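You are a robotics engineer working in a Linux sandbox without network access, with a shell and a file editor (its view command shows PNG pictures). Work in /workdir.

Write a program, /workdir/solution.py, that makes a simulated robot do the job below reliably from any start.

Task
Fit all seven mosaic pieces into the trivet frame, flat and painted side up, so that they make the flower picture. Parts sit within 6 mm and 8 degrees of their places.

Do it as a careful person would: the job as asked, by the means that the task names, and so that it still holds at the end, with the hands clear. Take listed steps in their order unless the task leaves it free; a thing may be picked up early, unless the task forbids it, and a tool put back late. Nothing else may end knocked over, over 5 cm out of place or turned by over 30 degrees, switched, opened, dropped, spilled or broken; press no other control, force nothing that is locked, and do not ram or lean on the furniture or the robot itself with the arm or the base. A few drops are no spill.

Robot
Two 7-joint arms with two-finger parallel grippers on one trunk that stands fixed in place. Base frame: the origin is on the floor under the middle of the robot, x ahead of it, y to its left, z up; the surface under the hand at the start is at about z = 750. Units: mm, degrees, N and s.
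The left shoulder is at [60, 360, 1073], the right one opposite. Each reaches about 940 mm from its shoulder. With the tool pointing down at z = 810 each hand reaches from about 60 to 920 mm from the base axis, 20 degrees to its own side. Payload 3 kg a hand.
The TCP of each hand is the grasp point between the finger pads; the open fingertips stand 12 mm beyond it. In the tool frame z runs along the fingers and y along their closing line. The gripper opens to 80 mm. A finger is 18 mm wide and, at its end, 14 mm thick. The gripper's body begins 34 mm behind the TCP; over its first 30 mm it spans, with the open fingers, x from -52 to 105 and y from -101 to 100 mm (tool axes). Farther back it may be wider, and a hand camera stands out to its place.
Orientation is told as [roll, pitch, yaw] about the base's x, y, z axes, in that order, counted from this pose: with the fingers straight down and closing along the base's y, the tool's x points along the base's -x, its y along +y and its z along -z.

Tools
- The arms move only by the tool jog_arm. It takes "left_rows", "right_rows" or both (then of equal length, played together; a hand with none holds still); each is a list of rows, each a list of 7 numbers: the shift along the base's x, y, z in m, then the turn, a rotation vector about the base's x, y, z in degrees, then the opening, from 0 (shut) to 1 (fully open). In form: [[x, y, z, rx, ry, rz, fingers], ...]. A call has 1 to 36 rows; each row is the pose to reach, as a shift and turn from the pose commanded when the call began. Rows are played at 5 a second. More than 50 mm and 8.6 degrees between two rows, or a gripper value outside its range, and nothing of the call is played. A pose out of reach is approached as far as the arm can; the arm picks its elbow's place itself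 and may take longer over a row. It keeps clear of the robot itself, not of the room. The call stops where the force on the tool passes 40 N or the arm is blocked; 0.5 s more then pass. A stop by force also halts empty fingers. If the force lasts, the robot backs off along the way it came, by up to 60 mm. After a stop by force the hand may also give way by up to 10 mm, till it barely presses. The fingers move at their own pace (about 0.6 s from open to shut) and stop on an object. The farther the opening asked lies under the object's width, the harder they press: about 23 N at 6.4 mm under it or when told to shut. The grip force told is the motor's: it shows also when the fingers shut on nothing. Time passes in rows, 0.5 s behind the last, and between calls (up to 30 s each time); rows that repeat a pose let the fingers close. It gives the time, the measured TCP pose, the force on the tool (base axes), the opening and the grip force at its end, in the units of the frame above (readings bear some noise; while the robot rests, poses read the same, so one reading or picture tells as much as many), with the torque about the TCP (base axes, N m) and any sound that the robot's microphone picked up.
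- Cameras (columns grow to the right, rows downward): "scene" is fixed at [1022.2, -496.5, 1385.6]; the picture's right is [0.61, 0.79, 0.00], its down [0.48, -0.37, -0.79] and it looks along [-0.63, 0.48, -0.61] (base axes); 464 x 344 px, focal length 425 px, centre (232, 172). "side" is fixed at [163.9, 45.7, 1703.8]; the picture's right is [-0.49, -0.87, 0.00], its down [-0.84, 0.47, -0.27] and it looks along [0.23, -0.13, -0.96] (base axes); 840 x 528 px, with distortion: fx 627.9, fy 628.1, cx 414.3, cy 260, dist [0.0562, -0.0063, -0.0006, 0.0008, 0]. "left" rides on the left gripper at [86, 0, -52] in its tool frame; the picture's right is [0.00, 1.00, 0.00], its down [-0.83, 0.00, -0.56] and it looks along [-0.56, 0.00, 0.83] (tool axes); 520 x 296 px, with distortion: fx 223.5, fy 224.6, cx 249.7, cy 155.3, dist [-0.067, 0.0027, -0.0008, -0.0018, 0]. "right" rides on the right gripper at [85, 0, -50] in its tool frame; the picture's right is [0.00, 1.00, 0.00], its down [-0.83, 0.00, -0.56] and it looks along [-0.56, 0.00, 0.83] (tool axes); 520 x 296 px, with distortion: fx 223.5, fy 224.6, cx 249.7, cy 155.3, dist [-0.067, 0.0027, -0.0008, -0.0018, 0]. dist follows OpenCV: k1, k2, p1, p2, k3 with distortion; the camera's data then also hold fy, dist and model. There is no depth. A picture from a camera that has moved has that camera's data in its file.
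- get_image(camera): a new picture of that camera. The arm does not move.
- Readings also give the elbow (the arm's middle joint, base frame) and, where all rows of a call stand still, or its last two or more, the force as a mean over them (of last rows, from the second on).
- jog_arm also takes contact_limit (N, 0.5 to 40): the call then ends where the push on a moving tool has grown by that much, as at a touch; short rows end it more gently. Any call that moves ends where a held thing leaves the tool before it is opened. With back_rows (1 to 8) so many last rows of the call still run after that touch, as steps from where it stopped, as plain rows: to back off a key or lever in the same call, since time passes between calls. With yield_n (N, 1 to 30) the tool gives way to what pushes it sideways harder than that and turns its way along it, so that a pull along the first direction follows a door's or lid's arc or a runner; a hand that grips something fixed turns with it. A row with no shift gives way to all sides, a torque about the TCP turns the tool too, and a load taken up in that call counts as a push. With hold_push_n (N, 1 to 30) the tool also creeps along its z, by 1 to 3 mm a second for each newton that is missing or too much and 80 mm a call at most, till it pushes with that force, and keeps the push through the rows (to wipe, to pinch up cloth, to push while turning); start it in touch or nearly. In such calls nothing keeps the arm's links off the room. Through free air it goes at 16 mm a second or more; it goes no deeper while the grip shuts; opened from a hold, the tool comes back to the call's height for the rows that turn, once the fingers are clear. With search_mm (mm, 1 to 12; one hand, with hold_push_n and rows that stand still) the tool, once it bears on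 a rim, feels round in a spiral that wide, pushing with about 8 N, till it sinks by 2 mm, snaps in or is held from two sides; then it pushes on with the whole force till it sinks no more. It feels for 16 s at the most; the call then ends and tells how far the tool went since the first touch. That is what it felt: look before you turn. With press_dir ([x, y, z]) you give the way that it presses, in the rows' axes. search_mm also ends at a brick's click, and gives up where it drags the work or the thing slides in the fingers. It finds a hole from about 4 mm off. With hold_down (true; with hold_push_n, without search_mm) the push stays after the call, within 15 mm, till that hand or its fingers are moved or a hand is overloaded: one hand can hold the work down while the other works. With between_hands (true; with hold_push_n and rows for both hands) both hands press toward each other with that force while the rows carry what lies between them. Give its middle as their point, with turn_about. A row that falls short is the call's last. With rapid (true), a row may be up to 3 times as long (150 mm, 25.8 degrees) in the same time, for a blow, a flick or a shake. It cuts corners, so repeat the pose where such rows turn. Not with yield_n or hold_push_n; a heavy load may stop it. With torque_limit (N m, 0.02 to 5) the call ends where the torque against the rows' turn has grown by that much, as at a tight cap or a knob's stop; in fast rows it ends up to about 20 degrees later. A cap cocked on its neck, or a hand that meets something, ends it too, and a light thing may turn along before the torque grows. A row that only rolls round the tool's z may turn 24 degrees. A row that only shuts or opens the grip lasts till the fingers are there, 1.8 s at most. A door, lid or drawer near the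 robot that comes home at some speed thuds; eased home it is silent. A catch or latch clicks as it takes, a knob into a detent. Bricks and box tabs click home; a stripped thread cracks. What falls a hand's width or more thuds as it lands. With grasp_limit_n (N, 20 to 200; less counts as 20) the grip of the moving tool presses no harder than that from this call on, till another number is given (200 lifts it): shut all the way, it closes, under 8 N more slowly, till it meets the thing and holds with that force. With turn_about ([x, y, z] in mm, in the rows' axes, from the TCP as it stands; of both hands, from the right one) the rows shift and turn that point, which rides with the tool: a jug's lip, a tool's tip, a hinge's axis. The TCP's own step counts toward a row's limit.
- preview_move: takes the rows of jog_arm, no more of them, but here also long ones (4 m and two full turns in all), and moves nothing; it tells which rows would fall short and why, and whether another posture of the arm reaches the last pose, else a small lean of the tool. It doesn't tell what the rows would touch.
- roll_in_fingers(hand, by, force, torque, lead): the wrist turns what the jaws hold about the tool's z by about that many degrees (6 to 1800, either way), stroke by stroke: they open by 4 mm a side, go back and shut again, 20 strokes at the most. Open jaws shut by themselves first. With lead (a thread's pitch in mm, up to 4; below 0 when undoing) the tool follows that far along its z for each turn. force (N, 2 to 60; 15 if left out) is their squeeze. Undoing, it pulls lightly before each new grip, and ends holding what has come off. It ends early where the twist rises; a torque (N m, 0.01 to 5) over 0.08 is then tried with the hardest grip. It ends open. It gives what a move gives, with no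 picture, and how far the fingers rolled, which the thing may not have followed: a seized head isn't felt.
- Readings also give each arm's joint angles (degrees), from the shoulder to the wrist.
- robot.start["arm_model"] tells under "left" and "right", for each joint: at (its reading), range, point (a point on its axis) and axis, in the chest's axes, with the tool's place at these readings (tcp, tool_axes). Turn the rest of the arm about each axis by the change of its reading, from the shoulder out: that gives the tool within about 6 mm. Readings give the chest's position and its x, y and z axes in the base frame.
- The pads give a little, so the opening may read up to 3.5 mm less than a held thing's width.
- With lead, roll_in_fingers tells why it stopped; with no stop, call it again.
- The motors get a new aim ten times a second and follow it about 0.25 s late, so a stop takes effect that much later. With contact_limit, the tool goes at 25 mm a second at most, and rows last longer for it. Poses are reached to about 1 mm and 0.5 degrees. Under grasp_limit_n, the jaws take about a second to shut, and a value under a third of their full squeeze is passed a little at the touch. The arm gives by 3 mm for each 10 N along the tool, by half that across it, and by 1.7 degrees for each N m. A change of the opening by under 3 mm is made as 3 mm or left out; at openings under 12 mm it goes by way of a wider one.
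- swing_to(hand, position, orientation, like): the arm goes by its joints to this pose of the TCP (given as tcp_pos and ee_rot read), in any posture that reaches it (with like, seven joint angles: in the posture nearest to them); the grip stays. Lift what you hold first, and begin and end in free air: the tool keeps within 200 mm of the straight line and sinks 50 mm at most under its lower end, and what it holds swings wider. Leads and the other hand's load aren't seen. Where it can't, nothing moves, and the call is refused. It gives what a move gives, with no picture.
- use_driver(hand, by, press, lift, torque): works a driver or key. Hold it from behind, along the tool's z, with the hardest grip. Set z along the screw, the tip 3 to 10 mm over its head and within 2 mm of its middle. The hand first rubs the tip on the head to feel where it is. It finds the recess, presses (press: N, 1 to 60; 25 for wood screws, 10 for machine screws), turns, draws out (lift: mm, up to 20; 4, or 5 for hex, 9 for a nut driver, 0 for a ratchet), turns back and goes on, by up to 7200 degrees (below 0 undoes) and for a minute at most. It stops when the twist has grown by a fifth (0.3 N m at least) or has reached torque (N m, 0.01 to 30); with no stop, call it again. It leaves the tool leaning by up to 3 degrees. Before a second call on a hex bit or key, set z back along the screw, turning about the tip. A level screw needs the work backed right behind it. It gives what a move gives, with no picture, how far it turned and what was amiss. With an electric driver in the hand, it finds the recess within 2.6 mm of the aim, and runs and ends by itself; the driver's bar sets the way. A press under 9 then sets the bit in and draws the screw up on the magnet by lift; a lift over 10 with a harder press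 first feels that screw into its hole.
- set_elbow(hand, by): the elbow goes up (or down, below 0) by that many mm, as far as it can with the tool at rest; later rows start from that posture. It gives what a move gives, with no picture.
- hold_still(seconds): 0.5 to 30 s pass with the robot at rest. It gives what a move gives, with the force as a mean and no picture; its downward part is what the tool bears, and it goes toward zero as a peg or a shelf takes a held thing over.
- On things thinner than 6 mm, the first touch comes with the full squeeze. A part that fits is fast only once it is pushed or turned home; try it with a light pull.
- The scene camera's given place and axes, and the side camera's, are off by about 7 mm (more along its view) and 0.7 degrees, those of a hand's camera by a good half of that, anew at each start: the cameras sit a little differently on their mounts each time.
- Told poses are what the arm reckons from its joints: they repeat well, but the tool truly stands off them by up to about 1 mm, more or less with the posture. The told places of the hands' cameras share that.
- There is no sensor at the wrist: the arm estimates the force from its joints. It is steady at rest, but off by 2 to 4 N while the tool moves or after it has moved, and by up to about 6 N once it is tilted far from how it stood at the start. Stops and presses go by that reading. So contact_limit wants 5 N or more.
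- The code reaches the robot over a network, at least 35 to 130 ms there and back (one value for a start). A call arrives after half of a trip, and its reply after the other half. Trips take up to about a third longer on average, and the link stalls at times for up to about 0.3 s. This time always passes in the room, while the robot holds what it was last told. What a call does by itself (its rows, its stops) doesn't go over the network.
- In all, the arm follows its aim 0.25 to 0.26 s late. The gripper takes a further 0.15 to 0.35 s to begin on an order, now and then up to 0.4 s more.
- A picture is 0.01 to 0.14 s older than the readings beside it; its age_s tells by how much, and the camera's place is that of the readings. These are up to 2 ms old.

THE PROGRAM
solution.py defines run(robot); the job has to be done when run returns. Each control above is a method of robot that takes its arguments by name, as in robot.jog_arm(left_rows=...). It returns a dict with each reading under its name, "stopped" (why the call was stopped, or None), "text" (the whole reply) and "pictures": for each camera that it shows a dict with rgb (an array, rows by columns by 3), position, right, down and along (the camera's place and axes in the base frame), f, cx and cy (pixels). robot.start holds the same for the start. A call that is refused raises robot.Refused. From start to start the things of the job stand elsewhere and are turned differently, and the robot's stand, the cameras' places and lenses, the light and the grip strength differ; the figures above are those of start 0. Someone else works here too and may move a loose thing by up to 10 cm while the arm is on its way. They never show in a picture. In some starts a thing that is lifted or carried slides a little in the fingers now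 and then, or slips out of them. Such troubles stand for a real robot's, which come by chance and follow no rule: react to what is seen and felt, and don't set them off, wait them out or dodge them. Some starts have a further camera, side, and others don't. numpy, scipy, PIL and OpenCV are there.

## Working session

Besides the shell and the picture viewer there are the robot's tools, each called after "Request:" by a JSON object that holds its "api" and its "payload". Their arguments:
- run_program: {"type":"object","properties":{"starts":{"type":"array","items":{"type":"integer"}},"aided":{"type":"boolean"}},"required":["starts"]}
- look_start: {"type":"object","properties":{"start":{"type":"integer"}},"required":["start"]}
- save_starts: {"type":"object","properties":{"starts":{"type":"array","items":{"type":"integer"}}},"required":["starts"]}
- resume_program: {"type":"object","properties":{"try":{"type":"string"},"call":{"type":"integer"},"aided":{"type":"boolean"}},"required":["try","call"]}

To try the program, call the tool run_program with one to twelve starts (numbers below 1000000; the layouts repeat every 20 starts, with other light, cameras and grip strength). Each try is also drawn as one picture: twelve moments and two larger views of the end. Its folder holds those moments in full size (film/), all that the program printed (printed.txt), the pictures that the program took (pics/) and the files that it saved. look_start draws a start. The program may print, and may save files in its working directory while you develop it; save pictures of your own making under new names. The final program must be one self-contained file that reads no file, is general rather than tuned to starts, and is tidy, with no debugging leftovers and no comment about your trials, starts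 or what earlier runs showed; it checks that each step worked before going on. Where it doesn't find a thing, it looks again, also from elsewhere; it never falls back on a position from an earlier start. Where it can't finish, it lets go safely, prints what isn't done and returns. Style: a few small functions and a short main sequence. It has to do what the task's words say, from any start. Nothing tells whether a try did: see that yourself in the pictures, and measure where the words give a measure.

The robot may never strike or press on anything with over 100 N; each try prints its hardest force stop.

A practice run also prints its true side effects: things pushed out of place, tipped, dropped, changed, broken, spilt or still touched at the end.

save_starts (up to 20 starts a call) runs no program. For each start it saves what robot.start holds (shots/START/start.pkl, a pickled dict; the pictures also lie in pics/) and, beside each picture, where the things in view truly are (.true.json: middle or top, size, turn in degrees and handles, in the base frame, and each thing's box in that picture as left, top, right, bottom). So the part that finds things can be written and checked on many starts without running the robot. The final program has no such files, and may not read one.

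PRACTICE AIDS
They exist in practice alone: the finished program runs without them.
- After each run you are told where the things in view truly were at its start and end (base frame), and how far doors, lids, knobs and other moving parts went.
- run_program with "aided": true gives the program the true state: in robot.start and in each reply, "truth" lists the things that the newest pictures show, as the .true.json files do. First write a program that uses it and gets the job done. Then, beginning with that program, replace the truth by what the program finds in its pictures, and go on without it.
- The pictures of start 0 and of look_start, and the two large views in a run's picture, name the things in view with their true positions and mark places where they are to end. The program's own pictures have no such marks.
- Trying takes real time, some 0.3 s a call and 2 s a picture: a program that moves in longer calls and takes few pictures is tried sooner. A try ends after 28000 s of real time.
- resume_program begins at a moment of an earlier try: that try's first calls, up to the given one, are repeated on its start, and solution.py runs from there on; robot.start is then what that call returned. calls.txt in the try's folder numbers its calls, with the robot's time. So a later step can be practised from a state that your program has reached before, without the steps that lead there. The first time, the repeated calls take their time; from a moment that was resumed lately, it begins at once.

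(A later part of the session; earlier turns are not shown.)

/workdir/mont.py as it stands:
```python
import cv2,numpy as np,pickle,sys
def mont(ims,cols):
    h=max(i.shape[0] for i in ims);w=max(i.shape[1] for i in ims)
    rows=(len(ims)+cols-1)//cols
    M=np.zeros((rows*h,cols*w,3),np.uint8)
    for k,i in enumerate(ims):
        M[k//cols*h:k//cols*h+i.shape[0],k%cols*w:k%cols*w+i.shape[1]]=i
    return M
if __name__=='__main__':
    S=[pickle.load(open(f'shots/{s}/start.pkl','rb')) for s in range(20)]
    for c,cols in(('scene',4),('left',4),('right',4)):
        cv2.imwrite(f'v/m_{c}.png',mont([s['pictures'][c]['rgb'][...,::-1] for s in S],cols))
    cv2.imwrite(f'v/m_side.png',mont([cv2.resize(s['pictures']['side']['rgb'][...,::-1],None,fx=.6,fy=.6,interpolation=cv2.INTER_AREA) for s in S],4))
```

```bash
cd /workdir; cat debug.txt; echo ------; cat lg.py; echo ------; cat t_align.py; echo ------; cat t_frame.py; echo -----; cat test_slide.txt; echo ----; cat t_plan.py; ls runs; nproc
```

```text
# ======== debug
import pickle, time, builtins
np.set_printoptions(suppress=True, precision=1, linewidth=200)
LOG = []; CALLS = [0]; TRUTH = [None]; DBG = open('dbg.txt', 'w')
def dbg(*a): builtins.print(*a, file=DBG, flush=True)
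def print(*a): builtins.print(f'[{CALLS[0]}]', *[str(x)[:130] for x in a]); dbg('!!!', *a)
def _wrap(fn, before=None, after=None):
    def w(*a, **k):
        if before: before(*a, **k)
        r = fn(*a, **k)
        if after: after(r, *a, **k)
        return r
    return w
def _p(pose): return f"({pose[0,3]:.1f},{pose[1,3]:.1f},{pose[2,3]:.1f} yaw {yaw_of(pose):.1f} tilt {tilt_of(pose):.1f})"
def _look(r, h):
    CALLS[0] += 1; LOG.append(dict(hand=h.name, pic=Picture(r.lens, r.pose.copy(), r.fingers), tool=h.pose(), spots=[], truth=TRUTH[0], call=CALLS[0])); LOG[-1]['pic'].rgb = None
Hand.look = _wrap(Hand.look, None, _look)
def _play(r, h, poses, **k):
    CALLS[0] += 1
    if h.reading['stopped'] or not r: dbg(f"    [{CALLS[0]}] stop:", str(h.reading['stopped'])[:90], step_between(poses[-1], h.pose()), h.reading[h.name + '_contact_force'], 'w', h.width())
Hand.play = _wrap(Hand.play, None, _play)
Hand.ease = _wrap(Hand.ease, None, lambda r, h, t: dbg(f"    [{CALLS[0]}] ease", step_between(t, h.pose()), 'F', h.reading[h.name + '_contact_force'], 'w', h.width()))
_spot = Bench.spot
def _spot2(b, pic, name, guess, *a):
    rec = dict(name=name, guess=guess, poses=dict(b.poses), laid=dict(b.laid), seen=None); LOG[-1]['spots'].append(rec)
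    r = rec['seen'] = _spot(b, pic, name, guess, *a)
    dbg(f"    pic{len(LOG)-1} {name:13} {r.score:.2f}/{r.outline:.2f} n{len(r.points)}", step_between(guess, r.pose), _p(r.pose))
    return r
Bench.spot = _spot2
def _grasp(b, name, plan):
    g = PARTS[name].grips
    dbg(f"[{CALLS[0]}] t={max(h.reading['clock'] for h in b.hands)} GRASP {name} {b.hands[plan.arm].name} cost {plan.cost:.1f} w {g.widths[plan.grip]:.1f} grip", _p(g.poses[plan.grip]), 'to', 'place' if plan.target is None else _p(plan.target))
grasp = _wrap(grasp, _grasp, lambda h, *a: dbg('    width', h.width(), h.reading[h.name + '_gripper_force'], 'yaw', round(yaw_of(h.aim))))
entry = _wrap(entry, None, lambda r, b, n: dbg('    entry', step_between(PIECES[n].home, inv(b.poses[FRAME]) @ r)))
survey = _wrap(survey, None, lambda r, b: dbg(f'[{CALLS[0]}] SURVEY', *[f"\n    {n} {_p(p)}" for n, p in b.poses.items()], list(b.laid)))
calibrate = _wrap(calibrate, None, lambda r, b, h: dbg('CALIB', h.name, round(h.height_error, 2), step_between(np.eye(4), h.mount).round(2).tolist()))
Bench.check_seat = _wrap(Bench.check_seat, None, lambda r, b, *a: dbg('    LAID', *[f"{n[:5]}{step_between(PIECES[n].home, s)[[0, 1, 5]]}" for n, s in b.laid.items()]))
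_run = run
def run(robot):
    t = time.time()
    class R:
        start = robot.start; Refused = robot.Refused
        def jog_arm(self, **k): return robot.jog_arm(**k)
        def get_image(self, **k):
            r = robot.get_image(**k); TRUTH[0] = r.get('truth'); return r
    try: _run(R())
    finally:
        pickle.dump([{**d, 'pic': vars(d['pic']), 'spots': [{**s, 'seen': s['seen'] and tuple(s['seen'])} for s in d['spots']]} for d in LOG], open('log.pkl', 'wb'))
        print('real', round(time.time() - t), 'cpu', round(time.process_time()), 'pictures', len(LOG))
------
import sys,pickle,glob,cv2,numpy as np,types
import main as M,draw
from mont import mont
np.set_printoptions(suppress=True,precision=2,linewidth=200)
def load(run):
    L=pickle.load(open(f'runs/{run}/log.pkl','rb'))
    for d in L:
        d['pic']=M.Picture(d['pic']['lens'],d['pic']['pose'],d['pic']['fingers'])
        for s in d['spots']: s['seen']=s['seen'] and M.Sighting(*s['seen'])
    return L
def bench(s):
    b=M.Bench.__new__(M.Bench);b.poses=dict(s['poses']);b.laid=dict(s['laid']);return b
def solids(b,name,guess):
    return [M.prism(p,M.PIECES[o].outline,-M.THICK,-1) for o,p in b.things(name,**{name:guess}).items() if o!=M.FRAME]
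def show(d,which=None,k=2):
    items=[]
    for i,s in enumerate(d['spots']):
        if which is not None and i not in which: continue
        b=bench(s);seen=s['seen'] or b.sight(d['pic'],s['name'],s['guess'],M.FREE)
        if seen is None: print('none',s['name']);continue
        if not s['seen']: print('unconv',s['name'],seen.score,seen.outline,M.step_between(s['guess'],seen.pose))
        items.append((b.edges(s['name']),seen,solids(b,s['name'],seen.pose)))
    return draw.overlay(d['pic'],items,M,k)
if __name__=='__main__':
    L=load(sys.argv[1]);ims=[]
    for a in sys.argv[2:]:
        k,*w=map(int,a.split(':'));ims+=[cv2.resize(L[k]['pic'].lens['rgb'][...,::-1],None,fx=2,fy=2,interpolation=cv2.INTER_CUBIC),show(L[k],w or None)]
    cv2.imwrite('v/a.png',mont(ims,2))
------
from t_frame import *
from itertools import product
from scipy.ndimage import gaussian_filter1d
LINES=[(66.5,0,0),(66.5,-4,-1),(79,0,0),(79,-4,1),(79,-12,1)]
def rail_lines(lines=LINES):
    P=[];N=[];F=[]
    for (half,z,face),turn,mid in product(lines,range(0,360,90),np.arange(-50,51,20)):
        R=M.pose_at(yaw=turn)
        P.append(M.apply(R,M.in_space(np.column_stack([np.full(13,half),mid+np.linspace(-9,9,13)]),z)));N.append(R[:3,0]);F.append(face)
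    return np.array(P),np.array(N),np.array(F)
def align(p,pose,solids,L,chroma=3,power=.5,sharp=0,prior=0.02,reach=6,rounds=2,floor=0):
    P,N,F=L;start=pose
    for r in range(rounds):
        eye=M.apply(inv(pose),p.pose[None,:3,3])[0]
        seen=p.shows(M.apply(pose,P.reshape(-1,3)+(0,0,.5)),solids).reshape(len(P),-1)
        keep=(seen.mean(1)>.95)&(((eye-P[:,6])*N).sum(1)*F>=0)
        if keep.sum()<6: return None
        pts,n=P[keep],N[keep];off=np.arange(-10,10.1,.2)
        px=p.project(M.apply(pose,(pts[:,:,None]+off[:,None]*n[:,None,None]).reshape(-1,3))).reshape(len(pts),13,len(off),2)
        prof=p.colours(px.reshape(-1,len(off),2)).reshape(len(pts),13,len(off),3).mean(1)
        t=px[:,-1,50]-px[:,0,50];t/=norm(t,axis=1,keepdims=True);a=px[:,6,55]-px[:,6,45]
        scale=abs(t[:,0]*a[:,1]-t[:,1]*a[:,0])/10   # px per sample
        g=np.gradient(prof,axis=1)/scale[:,None,None]
        grey=g.mean(2,keepdims=True);g=grey+chroma*(g-grey)
        st=norm(g,axis=2)
        st=(st+floor)**power
        if sharp: st=st-sharp*np.array([gaussian_filter1d(s,2/c,mode='nearest') for s,c in zip(st,scale)])
        lever=np.radians(np.cross(pts[:,6],n)[:,2])
        k=reach if r==0 else 1
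        steps=np.array(list(product(*[np.linspace(-k,k,25)]*2,np.linspace(-k/3,k/3,13))))
        shift=steps@np.column_stack([n[:,:2],lever]).T
        total=sum(np.interp(shift[:,i],off,st[i]) for i in range(len(st)))
        done=M.step_between(np.eye(4),inv(start)@pose)[[0,1,5]]
        total=total-prior*((steps+done)**2).sum(1)
        b=steps[total.argmax()];pose=pose@M.pose_at(b[0],b[1],0,b[2])
    return pose
class Fake: pass
def ev(label,verbose=False,lines=LINES,**k):
    L=rail_lines(lines)
    def fit(self,edges,start,freedom,solids):
        q=align(self,start,solids,L,**k)
        return q if q is None else M.Sighting(q,1,1,[0],0,0)
    old=M.Picture.fit;M.Picture.fit=fit
    try: return evaluate(None,label,verbose)
    finally: M.Picture.fit=old
if __name__=='__main__':
    ev('base')
    ev('sharp1',sharp=1)
    ev('pow1 sharp1',sharp=1,power=1,prior=.1)
    ev('chroma2 sharp1',sharp=1,chroma=2)
    ev('chroma5 sharp1',sharp=1,chroma=5)
    ev('pow.3 sharp1',sharp=1,power=.3,prior=.01)
------
import lg,pickle,glob,os,numpy as np,cv2,sys
import main as M
from numpy.linalg import norm,inv
def dataset():
    if os.path.exists('v/frames.pkl'): return pickle.load(open('v/frames.pkl','rb'))
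    out=[]
    for r in sorted(glob.glob('runs/011_*')):
        L=pickle.load(open(r+'/log.pkl','rb'));got=[]
        for k,d in enumerate(L):
            t=[x for x in d['truth'] or [] if x['name']==M.FRAME]
            for s in d['spots']:
                if s['name']==M.FRAME and t:
                    T=M.pose_at(*t[0]['centre'][:2],762,t[0]['yaw'])
                    if norm((T-s['guess'])[:2,3])>10: continue
                    T=T@M.pose_at(yaw=90*np.round((M.yaw_of(s['guess'])-M.yaw_of(T))/90))
                    key=tuple(np.round(d['pic']['pose'][:3,3]/8))
                    if key in got: continue
                    got.append(key)
                    out.append(dict(run=r[5:],k=k,hand=d['hand'],pic=d['pic'],truth=T,poses=s['poses'],laid=s['laid'],old=s['seen'] and s['seen'][0]))
    pickle.dump(out,open('v/frames.pkl','wb'));return out
def picture(d): return M.Picture(d['pic']['lens'],d['pic']['pose'],d['pic']['fingers'])
def evaluate(edges,label,verbose=False,freedom=M.FLAT):
    rng=np.random.default_rng(0);rows=[]
    for d in D:
        b=lg.bench(d);p=picture(d)
        start=M.nudged(d['truth'],np.r_[rng.uniform(-2,2,2),0,0,0,rng.uniform(-1,1)])
        seen=p.fit(edges,start,freedom,lg.solids(b,M.FRAME,d['truth']))
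        rows.append(np.r_[M.step_between(d['truth'],seen.pose),seen.score,len(seen.points)] if seen else np.full(8,np.nan))
    rows=np.array(rows);res=rows.copy()
    for key in {(d['run'],d['hand'],tuple(d['truth'][:2,3])) for d in D}:
        m=np.array([(d['run'],d['hand'],tuple(d['truth'][:2,3]))==key for d in D])
        if m.sum()>=4: res[m,:2]-=np.nanmedian(rows[m,:2],0);res[m,5]-=np.nanmedian(rows[m,5])
    few=np.array([len(d['laid'])<2 for d in D])
    for nm,m in (('<2 laid',few),('more',~few)):
        e=norm(res[m,:2],axis=1);ok=~np.isnan(e);e=e[ok]
        print(f"{label:22}{nm:8} n{m.sum()} none {(~ok).sum()} xy pct50/90/97/max",np.percentile(e,[50,90,97,100]).round(2),'yaw',np.nanpercentile(abs(res[m,5]),[50,90,100]).round(2),'score',np.nanpercentile(rows[m,6],[0,3,10,50]).round(2),'bias',np.nanmean(rows[m,:3],0).round(2))
    if verbose:
        for d,r,q in zip(D,rows,res):
            if not (norm(q[:2])<1.3 and r[6]>0.6): print('  ',d['run'],d['k'],d['hand'],len(d['laid']),r.round(2))
    return rows
D=dataset()
if __name__=='__main__':
    print(len(D));evaluate(M.PARTS[M.FRAME].edges,'current')
-----


def run(robot):
    np.set_printoptions(suppress=True, precision=1, linewidth=200)
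    bench = Bench(robot); hand = bench.call(bench.hands[1])
    def truth():
        r = robot.get_image(camera='scene')
        print([(t['centre'], t['yaw']) for t in r['truth'] if t['name'] in ('mosaic piece', FRAME) and norm(np.subtract(t['centre'][:2], (620, -20))) < 40])
    def slide(x, y, z, dx, dy, turn, push, opening):
        touch = pose_at(x, y, z + TIP, 20)
        hand.opening = opening
        hand.go(shifted(touch, z=40))
        hand.ease(shifted(touch, z=-8))
        hand.move(nudged(hand.aim, np.array([dx, dy, 0, 0, 0, turn])), 2, hold_push_n=push)
        print(opening, turn, hand.pose()[:3, 3], yaw_of(hand.pose()), hand.reading['stopped'])
        hand.move(shifted(hand.aim, z=45))
        truth()
    truth()
    slide(633, 1, 770, -6, -10, 7, 6, 0)
    slide(627, -9, 770, 0, -1, -7, 6, 0)
    slide(627, -10, 770, 0, 1, 7, 6, 14)
    slide(627, -9, 770, 8, 14, 0, 6, 0)
----
from t_vis import *
import types
np.set_printoptions(suppress=True,precision=1,linewidth=220)
def mock(s):
    st=pickle.load(open(f'shots/{s}/start.pkl','rb'));b=Bench(types.SimpleNamespace(start=st));b.poses=truth(s);b.set_frame(b.poses[FRAME])
    b.zone=hull([footprint(n,p) for n,p in b.poses.items()]);return b
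def show(b,n,p):
    g=PARTS[n].grips;G=g.poses[p.grip]
    return f"{n[:9]}:{'LR'[p.arm]} c{p.cost:.0f} p{tilt_of(G):.0f}"+(f" ->{p.target[:2,3].round()}" if p.target is not None else f" d{b.drops(n)[p.grip]:.1f}")
if __name__=='__main__':
  for s in range(20):
    t=time.time();b=mock(s);out=[]
    tg,sw=plan_frame(b)
    if not np.allclose(tg,b.poses[FRAME]):
        for n in in_the_way(b,sw,8):
            p=plan_aside(b,n,0,[sw]);out.append('ASIDE '+show(b,n,p));b.poses[n]=p.target
        p=cheapest(b.taking(FRAME)+b.efforts(FRAME,tg));out.append(f'DRAG {(tg-b.poses[FRAME])[:2,3]} c{p.cost:.0f}');b.poses[FRAME]=tg
    for k in range(20):
        if not b.loose():break
        n=b.loose()[0];p=plan_piece(b,n);out.append(show(b,n,p))
        if p.cost==np.inf: break
        if p.target is not None: b.poses[n]=p.target
        else: b.laid[n]=PIECES[n].home;del b.poses[n]
    print(s,round(time.time()-t),' | '.join(out))
002_start1
003_start0
004_start9
005_start16
005_start4
006_start29
007_start29
007_start41
007_start55
007_start62
007_start77
007_start80
008_start0
009_start0
010_start1
010_start15
010_start7
010_start9
011_start10
011_start11
011_start12
011_start2
011_start3
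011_start5
011_start6
011_start8
012_start12
013_start12
014_start12
2
```

```bash
cd /workdir; cp main.py main_v2.py; cp main.py solution.py; cat t_vis.py | head -40; python t_plan.py 2>&1 | cut -c1-330
```

```text
import time,pickle,json,sys
t=time.time()
from main import *
NAMES=["flower centre",'two dots','top petals','side petals','three dots','stem','leaves']
def truth(s):
    for c in('scene','side'):
        L=json.load(open(f'shots/{s%20}/pics/000_{c}.true.json'))['things'];M=[u for u in L if 'mosaic' in u['name']]
        if len(M)==7: break
    T={n:tpose(n,u) for n,u in zip(NAMES,M)};u=[u for u in L if 'trivet' in u['name']][0];T[FRAME]=pose_at(*u['centre'][:2],762,u['yaw']);return T
def tpose(n,u):
    O=PIECES[n].outline;return pose_at(*u['centre'][:2],u['centre'][2]+6,u['yaw'])@pose_at(*-(O.min(0)+O.max(0))/2)
def fingers(tool,w):
    return [prism(tool,SQUARE*(x,y)+(0,s*(w/2+y-1)),lo,hi) for s in(-1,1) for x,y,lo,hi in((10,9,-13,8),(12,15,8,45))]
if __name__=='__main__':
  np.set_printoptions(suppress=True,linewidth=200)
  for s in range(0,20,3):
    st=pickle.load(open(f'shots/{s}/start.pkl','rb'));T=truth(s)
    for h in('left',):
        pic=Picture(st['pictures'][h],np.eye(4),fingers(pose_at(*st[h+'_tcp_pos']),80))
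        t=time.time();c=np.r_[pic.pose[0,3]+150,pic.pose[1,3],762];G=pic.search(EDGES,c,230);t1=time.time()-t
        print(s,h,'t',round(t1,1))
        for n,gs in G.items():
            F=[f for f in(pic.fit(EDGES[n],g,FREE) for g in gs) if f]
            ok=lambda f:norm(f.pose[:2,3]-T[n][:2,3])<20
            print(f'  {n:14}',pic.shows(T[n][None,:3,3])[0],[(('OK' if ok(f) else 'x'),round(f.score,2).item(),round(f.outline,2).item()) for f in F],[step_between(T[n],f.pose).round(1) for f in F[:1] if ok(f)])
0 3 two dots:R c2 p0 d0.0 | three dot:R c1 p0 d0.0 | side peta:L c1 p0 d0.0 | leaves:L c0 p0 d0.0 | top petal:L c4 p0 d0.0 | stem:R c8 p0 d0.0 | flower ce:L c28 p0 d5.2
1 3 two dots:L c3 p0 d0.0 | three dot:L c2 p0 d0.0 | side peta:L c20 p0 ->[644. 110.] | side peta:R c4 p0 d0.0 | leaves:R c2 p0 d0.0 | top petal:L c8 p0 d0.0 | stem:R c9 p0 d0.0 | flower ce:R c28 p0 d5.2
2 4 two dots:R c22 p0 ->[ 593. -119.] | two dots:L c2 p0 d0.0 | three dot:L c0 p0 d0.0 | side peta:L c2 p0 d0.0 | leaves:L c0 p0 d0.0 | top petal:L c6 p0 d0.0 | stem:R c11 p0 d0.0 | flower ce:L c31 p0 d5.2
3 5 two dots:L c7 p0 d0.0 | three dot:L c0 p0 d0.0 | side peta:L c1 p0 d0.0 | leaves:L c2 p0 d0.0 | top petal:L c4 p0 d0.0 | stem:R c24 p0 ->[695.  45.] | stem:L c8 p0 d0.0 | flower ce:L c28 p0 d5.2
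4 5 two dots:R c2 p0 d0.0 | three dot:L c0 p0 d0.0 | side peta:L c1 p0 d0.0 | leaves:L c0 p0 d0.0 | top petal:L c19 p0 ->[597. 190.] | top petal:L c4 p0 d0.0 | stem:L c8 p0 d0.0 | flower ce:R c28 p0 d5.2
5 3 DRAG [-5.6  9.7] c0 | two dots:R c19 p0 ->[683. -58.] | two dots:L c3 p0 d0.0 | three dot:L c1 p0 d0.0 | side peta:L c3 p0 d0.0 | leaves:L c2 p0 d0.0 | top petal:L c11 p0 d0.0 | stem:R c12 p0 d0.0 | flower ce:L c28 p0 d5.2
6 4 two dots:L c4 p0 d0.0 | three dot:L c0 p0 d0.0 | side peta:L c2 p0 d0.0 | leaves:L c0 p0 d0.0 | top petal:L c5 p0 d0.0 | stem:R c24 p0 ->[ 712. -186.] | stem:R c8 p0 d0.0 | flower ce:R c28 p0 d5.2
7 4 ASIDE flower ce:L c18 p0 ->[668. -71.] | DRAG [-39.   22.5] c0 | two dots:R c43 p0 ->[ 748. -111.] | two dots:L c28 p15 d0.0 | three dot:L c0 p0 d0.0 | side peta:L c6 p0 d0.0 | leaves:R c26 p15 d0.0 | top petal:L c8 p0 d0.0 | stem:R c14 p0 d0.0 | flower ce:L c28 p0 d5.2
8 2 two dots:L c4 p0 d0.0 | three dot:L c2 p0 d0.0 | side peta:L c2 p0 d0.0 | leaves:L c2 p0 d0.0 | top petal:L c4 p0 d0.0 | stem:R c8 p0 d0.0 | flower ce:L c28 p0 d5.2
9 2 DRAG [-43.5 -11.6] c0 | two dots:R c13 p0 d0.0 | three dot:R c2 p0 d0.0 | side peta:R c7 p0 d0.0 | leaves:R c1 p0 d0.0 | top petal:R c53 p15 d5.2 | stem:R c13 p0 d0.0 | flower ce:R c29 p0 d5.2
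10 2 DRAG [-29.2  16.9] c0 | two dots:L c2 p0 d0.0 | three dot:L c0 p0 d0.0 | side peta:R c6 p0 d0.0 | leaves:R c0 p0 d0.0 | top petal:L c8 p0 d0.0 | stem:R c8 p0 d0.0 | flower ce:L c28 p0 d5.2
11 2 two dots:R c5 p0 d0.0 | three dot:R c1 p0 d0.0 | side peta:R c1 p0 d0.0 | leaves:R c0 p0 d0.0 | top petal:L c9 p0 d0.0 | stem:R c9 p0 d0.0 | flower ce:L c28 p0 d5.2
12 3 two dots:R c2 p0 d0.0 | three dot:L c0 p0 d0.0 | side peta:L c1 p0 d0.0 | leaves:R c0 p0 d0.0 | top petal:L c5 p0 d0.0 | stem:R c14 p0 d0.0 | flower ce:R c28 p0 d5.2
13 2 two dots:L c8 p0 d0.0 | three dot:L c0 p0 d0.0 | side peta:L c1 p0 d0.0 | leaves:L c0 p0 d0.0 | top petal:L c8 p0 d0.0 | stem:L c11 p0 d0.0 | flower ce:R c28 p0 d5.2
14 4 DRAG [-21.7   5.8] c0 | two dots:R c12 p0 d0.0 | three dot:L c1 p0 d0.0 | side peta:L c4 p0 d0.0 | leaves:R c0 p0 d0.0 | top petal:R c8 p0 d0.0 | stem:R c25 p0 ->[ 739. -121.] | stem:R c8 p0 d0.0 | flower ce:R c28 p0 d5.2
15 5 ASIDE top petal:R c19 p0 ->[ 776. -128.] | DRAG [-39.   22.5] c0 | two dots:L c8 p0 d0.0 | three dot:L c0 p0 d0.0 | side peta:L c4 p0 d0.0 | leaves:R c41 p15 ->[696. -28.] | leaves:L c0 p0 d0.0 | top petal:R c23 p0 ->[696. -28.] | top petal:L c8 p0 d0.0 | stem:R c16 p0 d0.0 | flower ce:R c46 p0 ->[696. -48.] | flower ce:L c
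16 3 two dots:L c5 p0 d0.0 | three dot:L c0 p0 d0.0 | side peta:L c1 p0 d0.0 | leaves:L c0 p0 d0.0 | top petal:L c4 p0 d0.0 | stem:R c8 p0 d0.0 | flower ce:R c28 p0 d5.2
17 3 two dots:L c3 p0 d0.0 | three dot:L c0 p0 d0.0 | side peta:L c1 p0 d0.0 | leaves:L c0 p0 d0.0 | top petal:L c8 p0 d0.0 | stem:R c8 p0 d0.0 | flower ce:R c28 p0 d5.2
18 3 two dots:L c2 p0 d0.0 | three dot:L c0 p0 d0.0 | side peta:L c1 p0 d0.0 | leaves:L c5 p0 d0.0 | top petal:L c4 p0 d0.0 | stem:R c12 p0 d0.0 | flower ce:L c30 p0 d5.2
19 2 two dots:R c2 p0 d0.0 | three dot:L c0 p0 d0.0 | side peta:L c1 p0 d0.0 | leaves:R c0 p0 d0.0 | top petal:L c4 p0 d0.0 | stem:R c14 p0 d0.0 | flower ce:R c28 p0 d5.2
```

View /workdir/start0/pics/000_side.png

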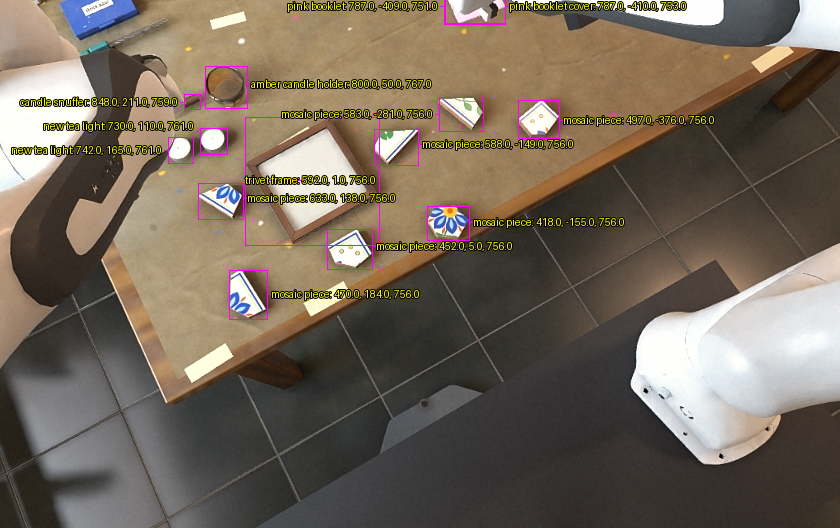

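Request:
{"api": "run_program", "payload": {"starts": [13]}}

```text
start 13: the program ran to its end; ended at 1827 s after 822 calls; force stops 0; side effects: none; picture: runs/015_start13/film.png
truly, at the start (base frame, mm): trivet frame middle [644.0, 103.0, 756.0], turned -93.0 degrees; mosaic piece middle [632.0, -192.0, 756.0], turned -7.0 degrees; mosaic piece middle [667.0, -115.0, 756.0], turned 102.0 degrees; mosaic piece middle [686.0, 249.0, 756.0], turned 119.0 degrees; mosaic piece middle [527.0, 260.0, 756.0], turned 19.0 degrees; mosaic piece middle [661.0, 345.0, 756.0], turned -51.0 degrees; mosaic piece middle [508.0, -35.0, 756.0], turned 75.0 degrees; mosaic piece middle [453.0, 101.0, 756.0], turned -156.0 degrees; new tea light middle [792.0, 265.0, 761.0], turned -90.0 degrees; new tea light middle [780.0, 210.0, 761.0], turned -90.0 degrees; candle snuffer middle [898.0, 311.0, 759.0], turned -90.0 degrees; amber candle holder middle [850.0, 150.0, 767.0], turned -90.0 degrees; pink booklet cover middle [837.0, -310.0, 753.0], turned to -0.0 degrees (shut 0.0, open 178.0); pink booklet middle [837.0, -309.0, 751.0], turned -98.0 degrees; water bottle middle [955.0, -140.0, 862.0], turned -50.0 degrees
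truly, at the end (base frame, mm): trivet frame middle [643.0, 101.0, 756.0], turned -93.0 degrees; mosaic piece middle [632.0, -192.0, 756.0], turned -7.0 degrees; mosaic piece middle [682.0, 136.0, 764.0], turned -94.0 degrees; mosaic piece middle [686.0, 249.0, 756.0], turned 119.0 degrees; mosaic piece middle [525.0, 259.0, 756.0], turned 20.0 degrees; mosaic piece middle [605.0, 64.0, 764.0], turned -93.0 degrees; mosaic piece middle [508.0, -35.0, 756.0], turned 75.0 degrees; mosaic piece middle [453.0, 101.0, 756.0], turned -156.0 degrees
truly, parts that move: pink booklet cover turns from 0 (shut) to 178 (open) degrees: -0 at the start, -0 to -0 on the way, -0 at the end; lighter trigger slides from 0 (shut) to 8 (open) mm: -0 at the start, -0 to -0 on the way, -0 at the end
The three dots doesn't go in.
The three dots doesn't go in.
The trivet frame isn't seen where it was expected.
The trivet frame isn't seen where it was expected.
The trivet frame isn't seen where it was expected.
The side petals doesn't go in.
The trivet frame isn't seen where it was expected.
The side petals doesn't go in.
The trivet frame isn't seen where it was expected.
The side petals doesn't go in.
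The side petals doesn't go in.
The side petals doesn't go in.
The side petals doesn't go in.
The trivet frame isn't seen where it was expected.
The trivet frame isn't seen where it was expected.
The side petals doesn't go in.
The side petals doesn't go in.
The side petals doesn't go in.
The side petals doesn't go in.
The side petals doesn't go in.
Not laid: side petals, leaves, top petals, stem, flower centre.
```

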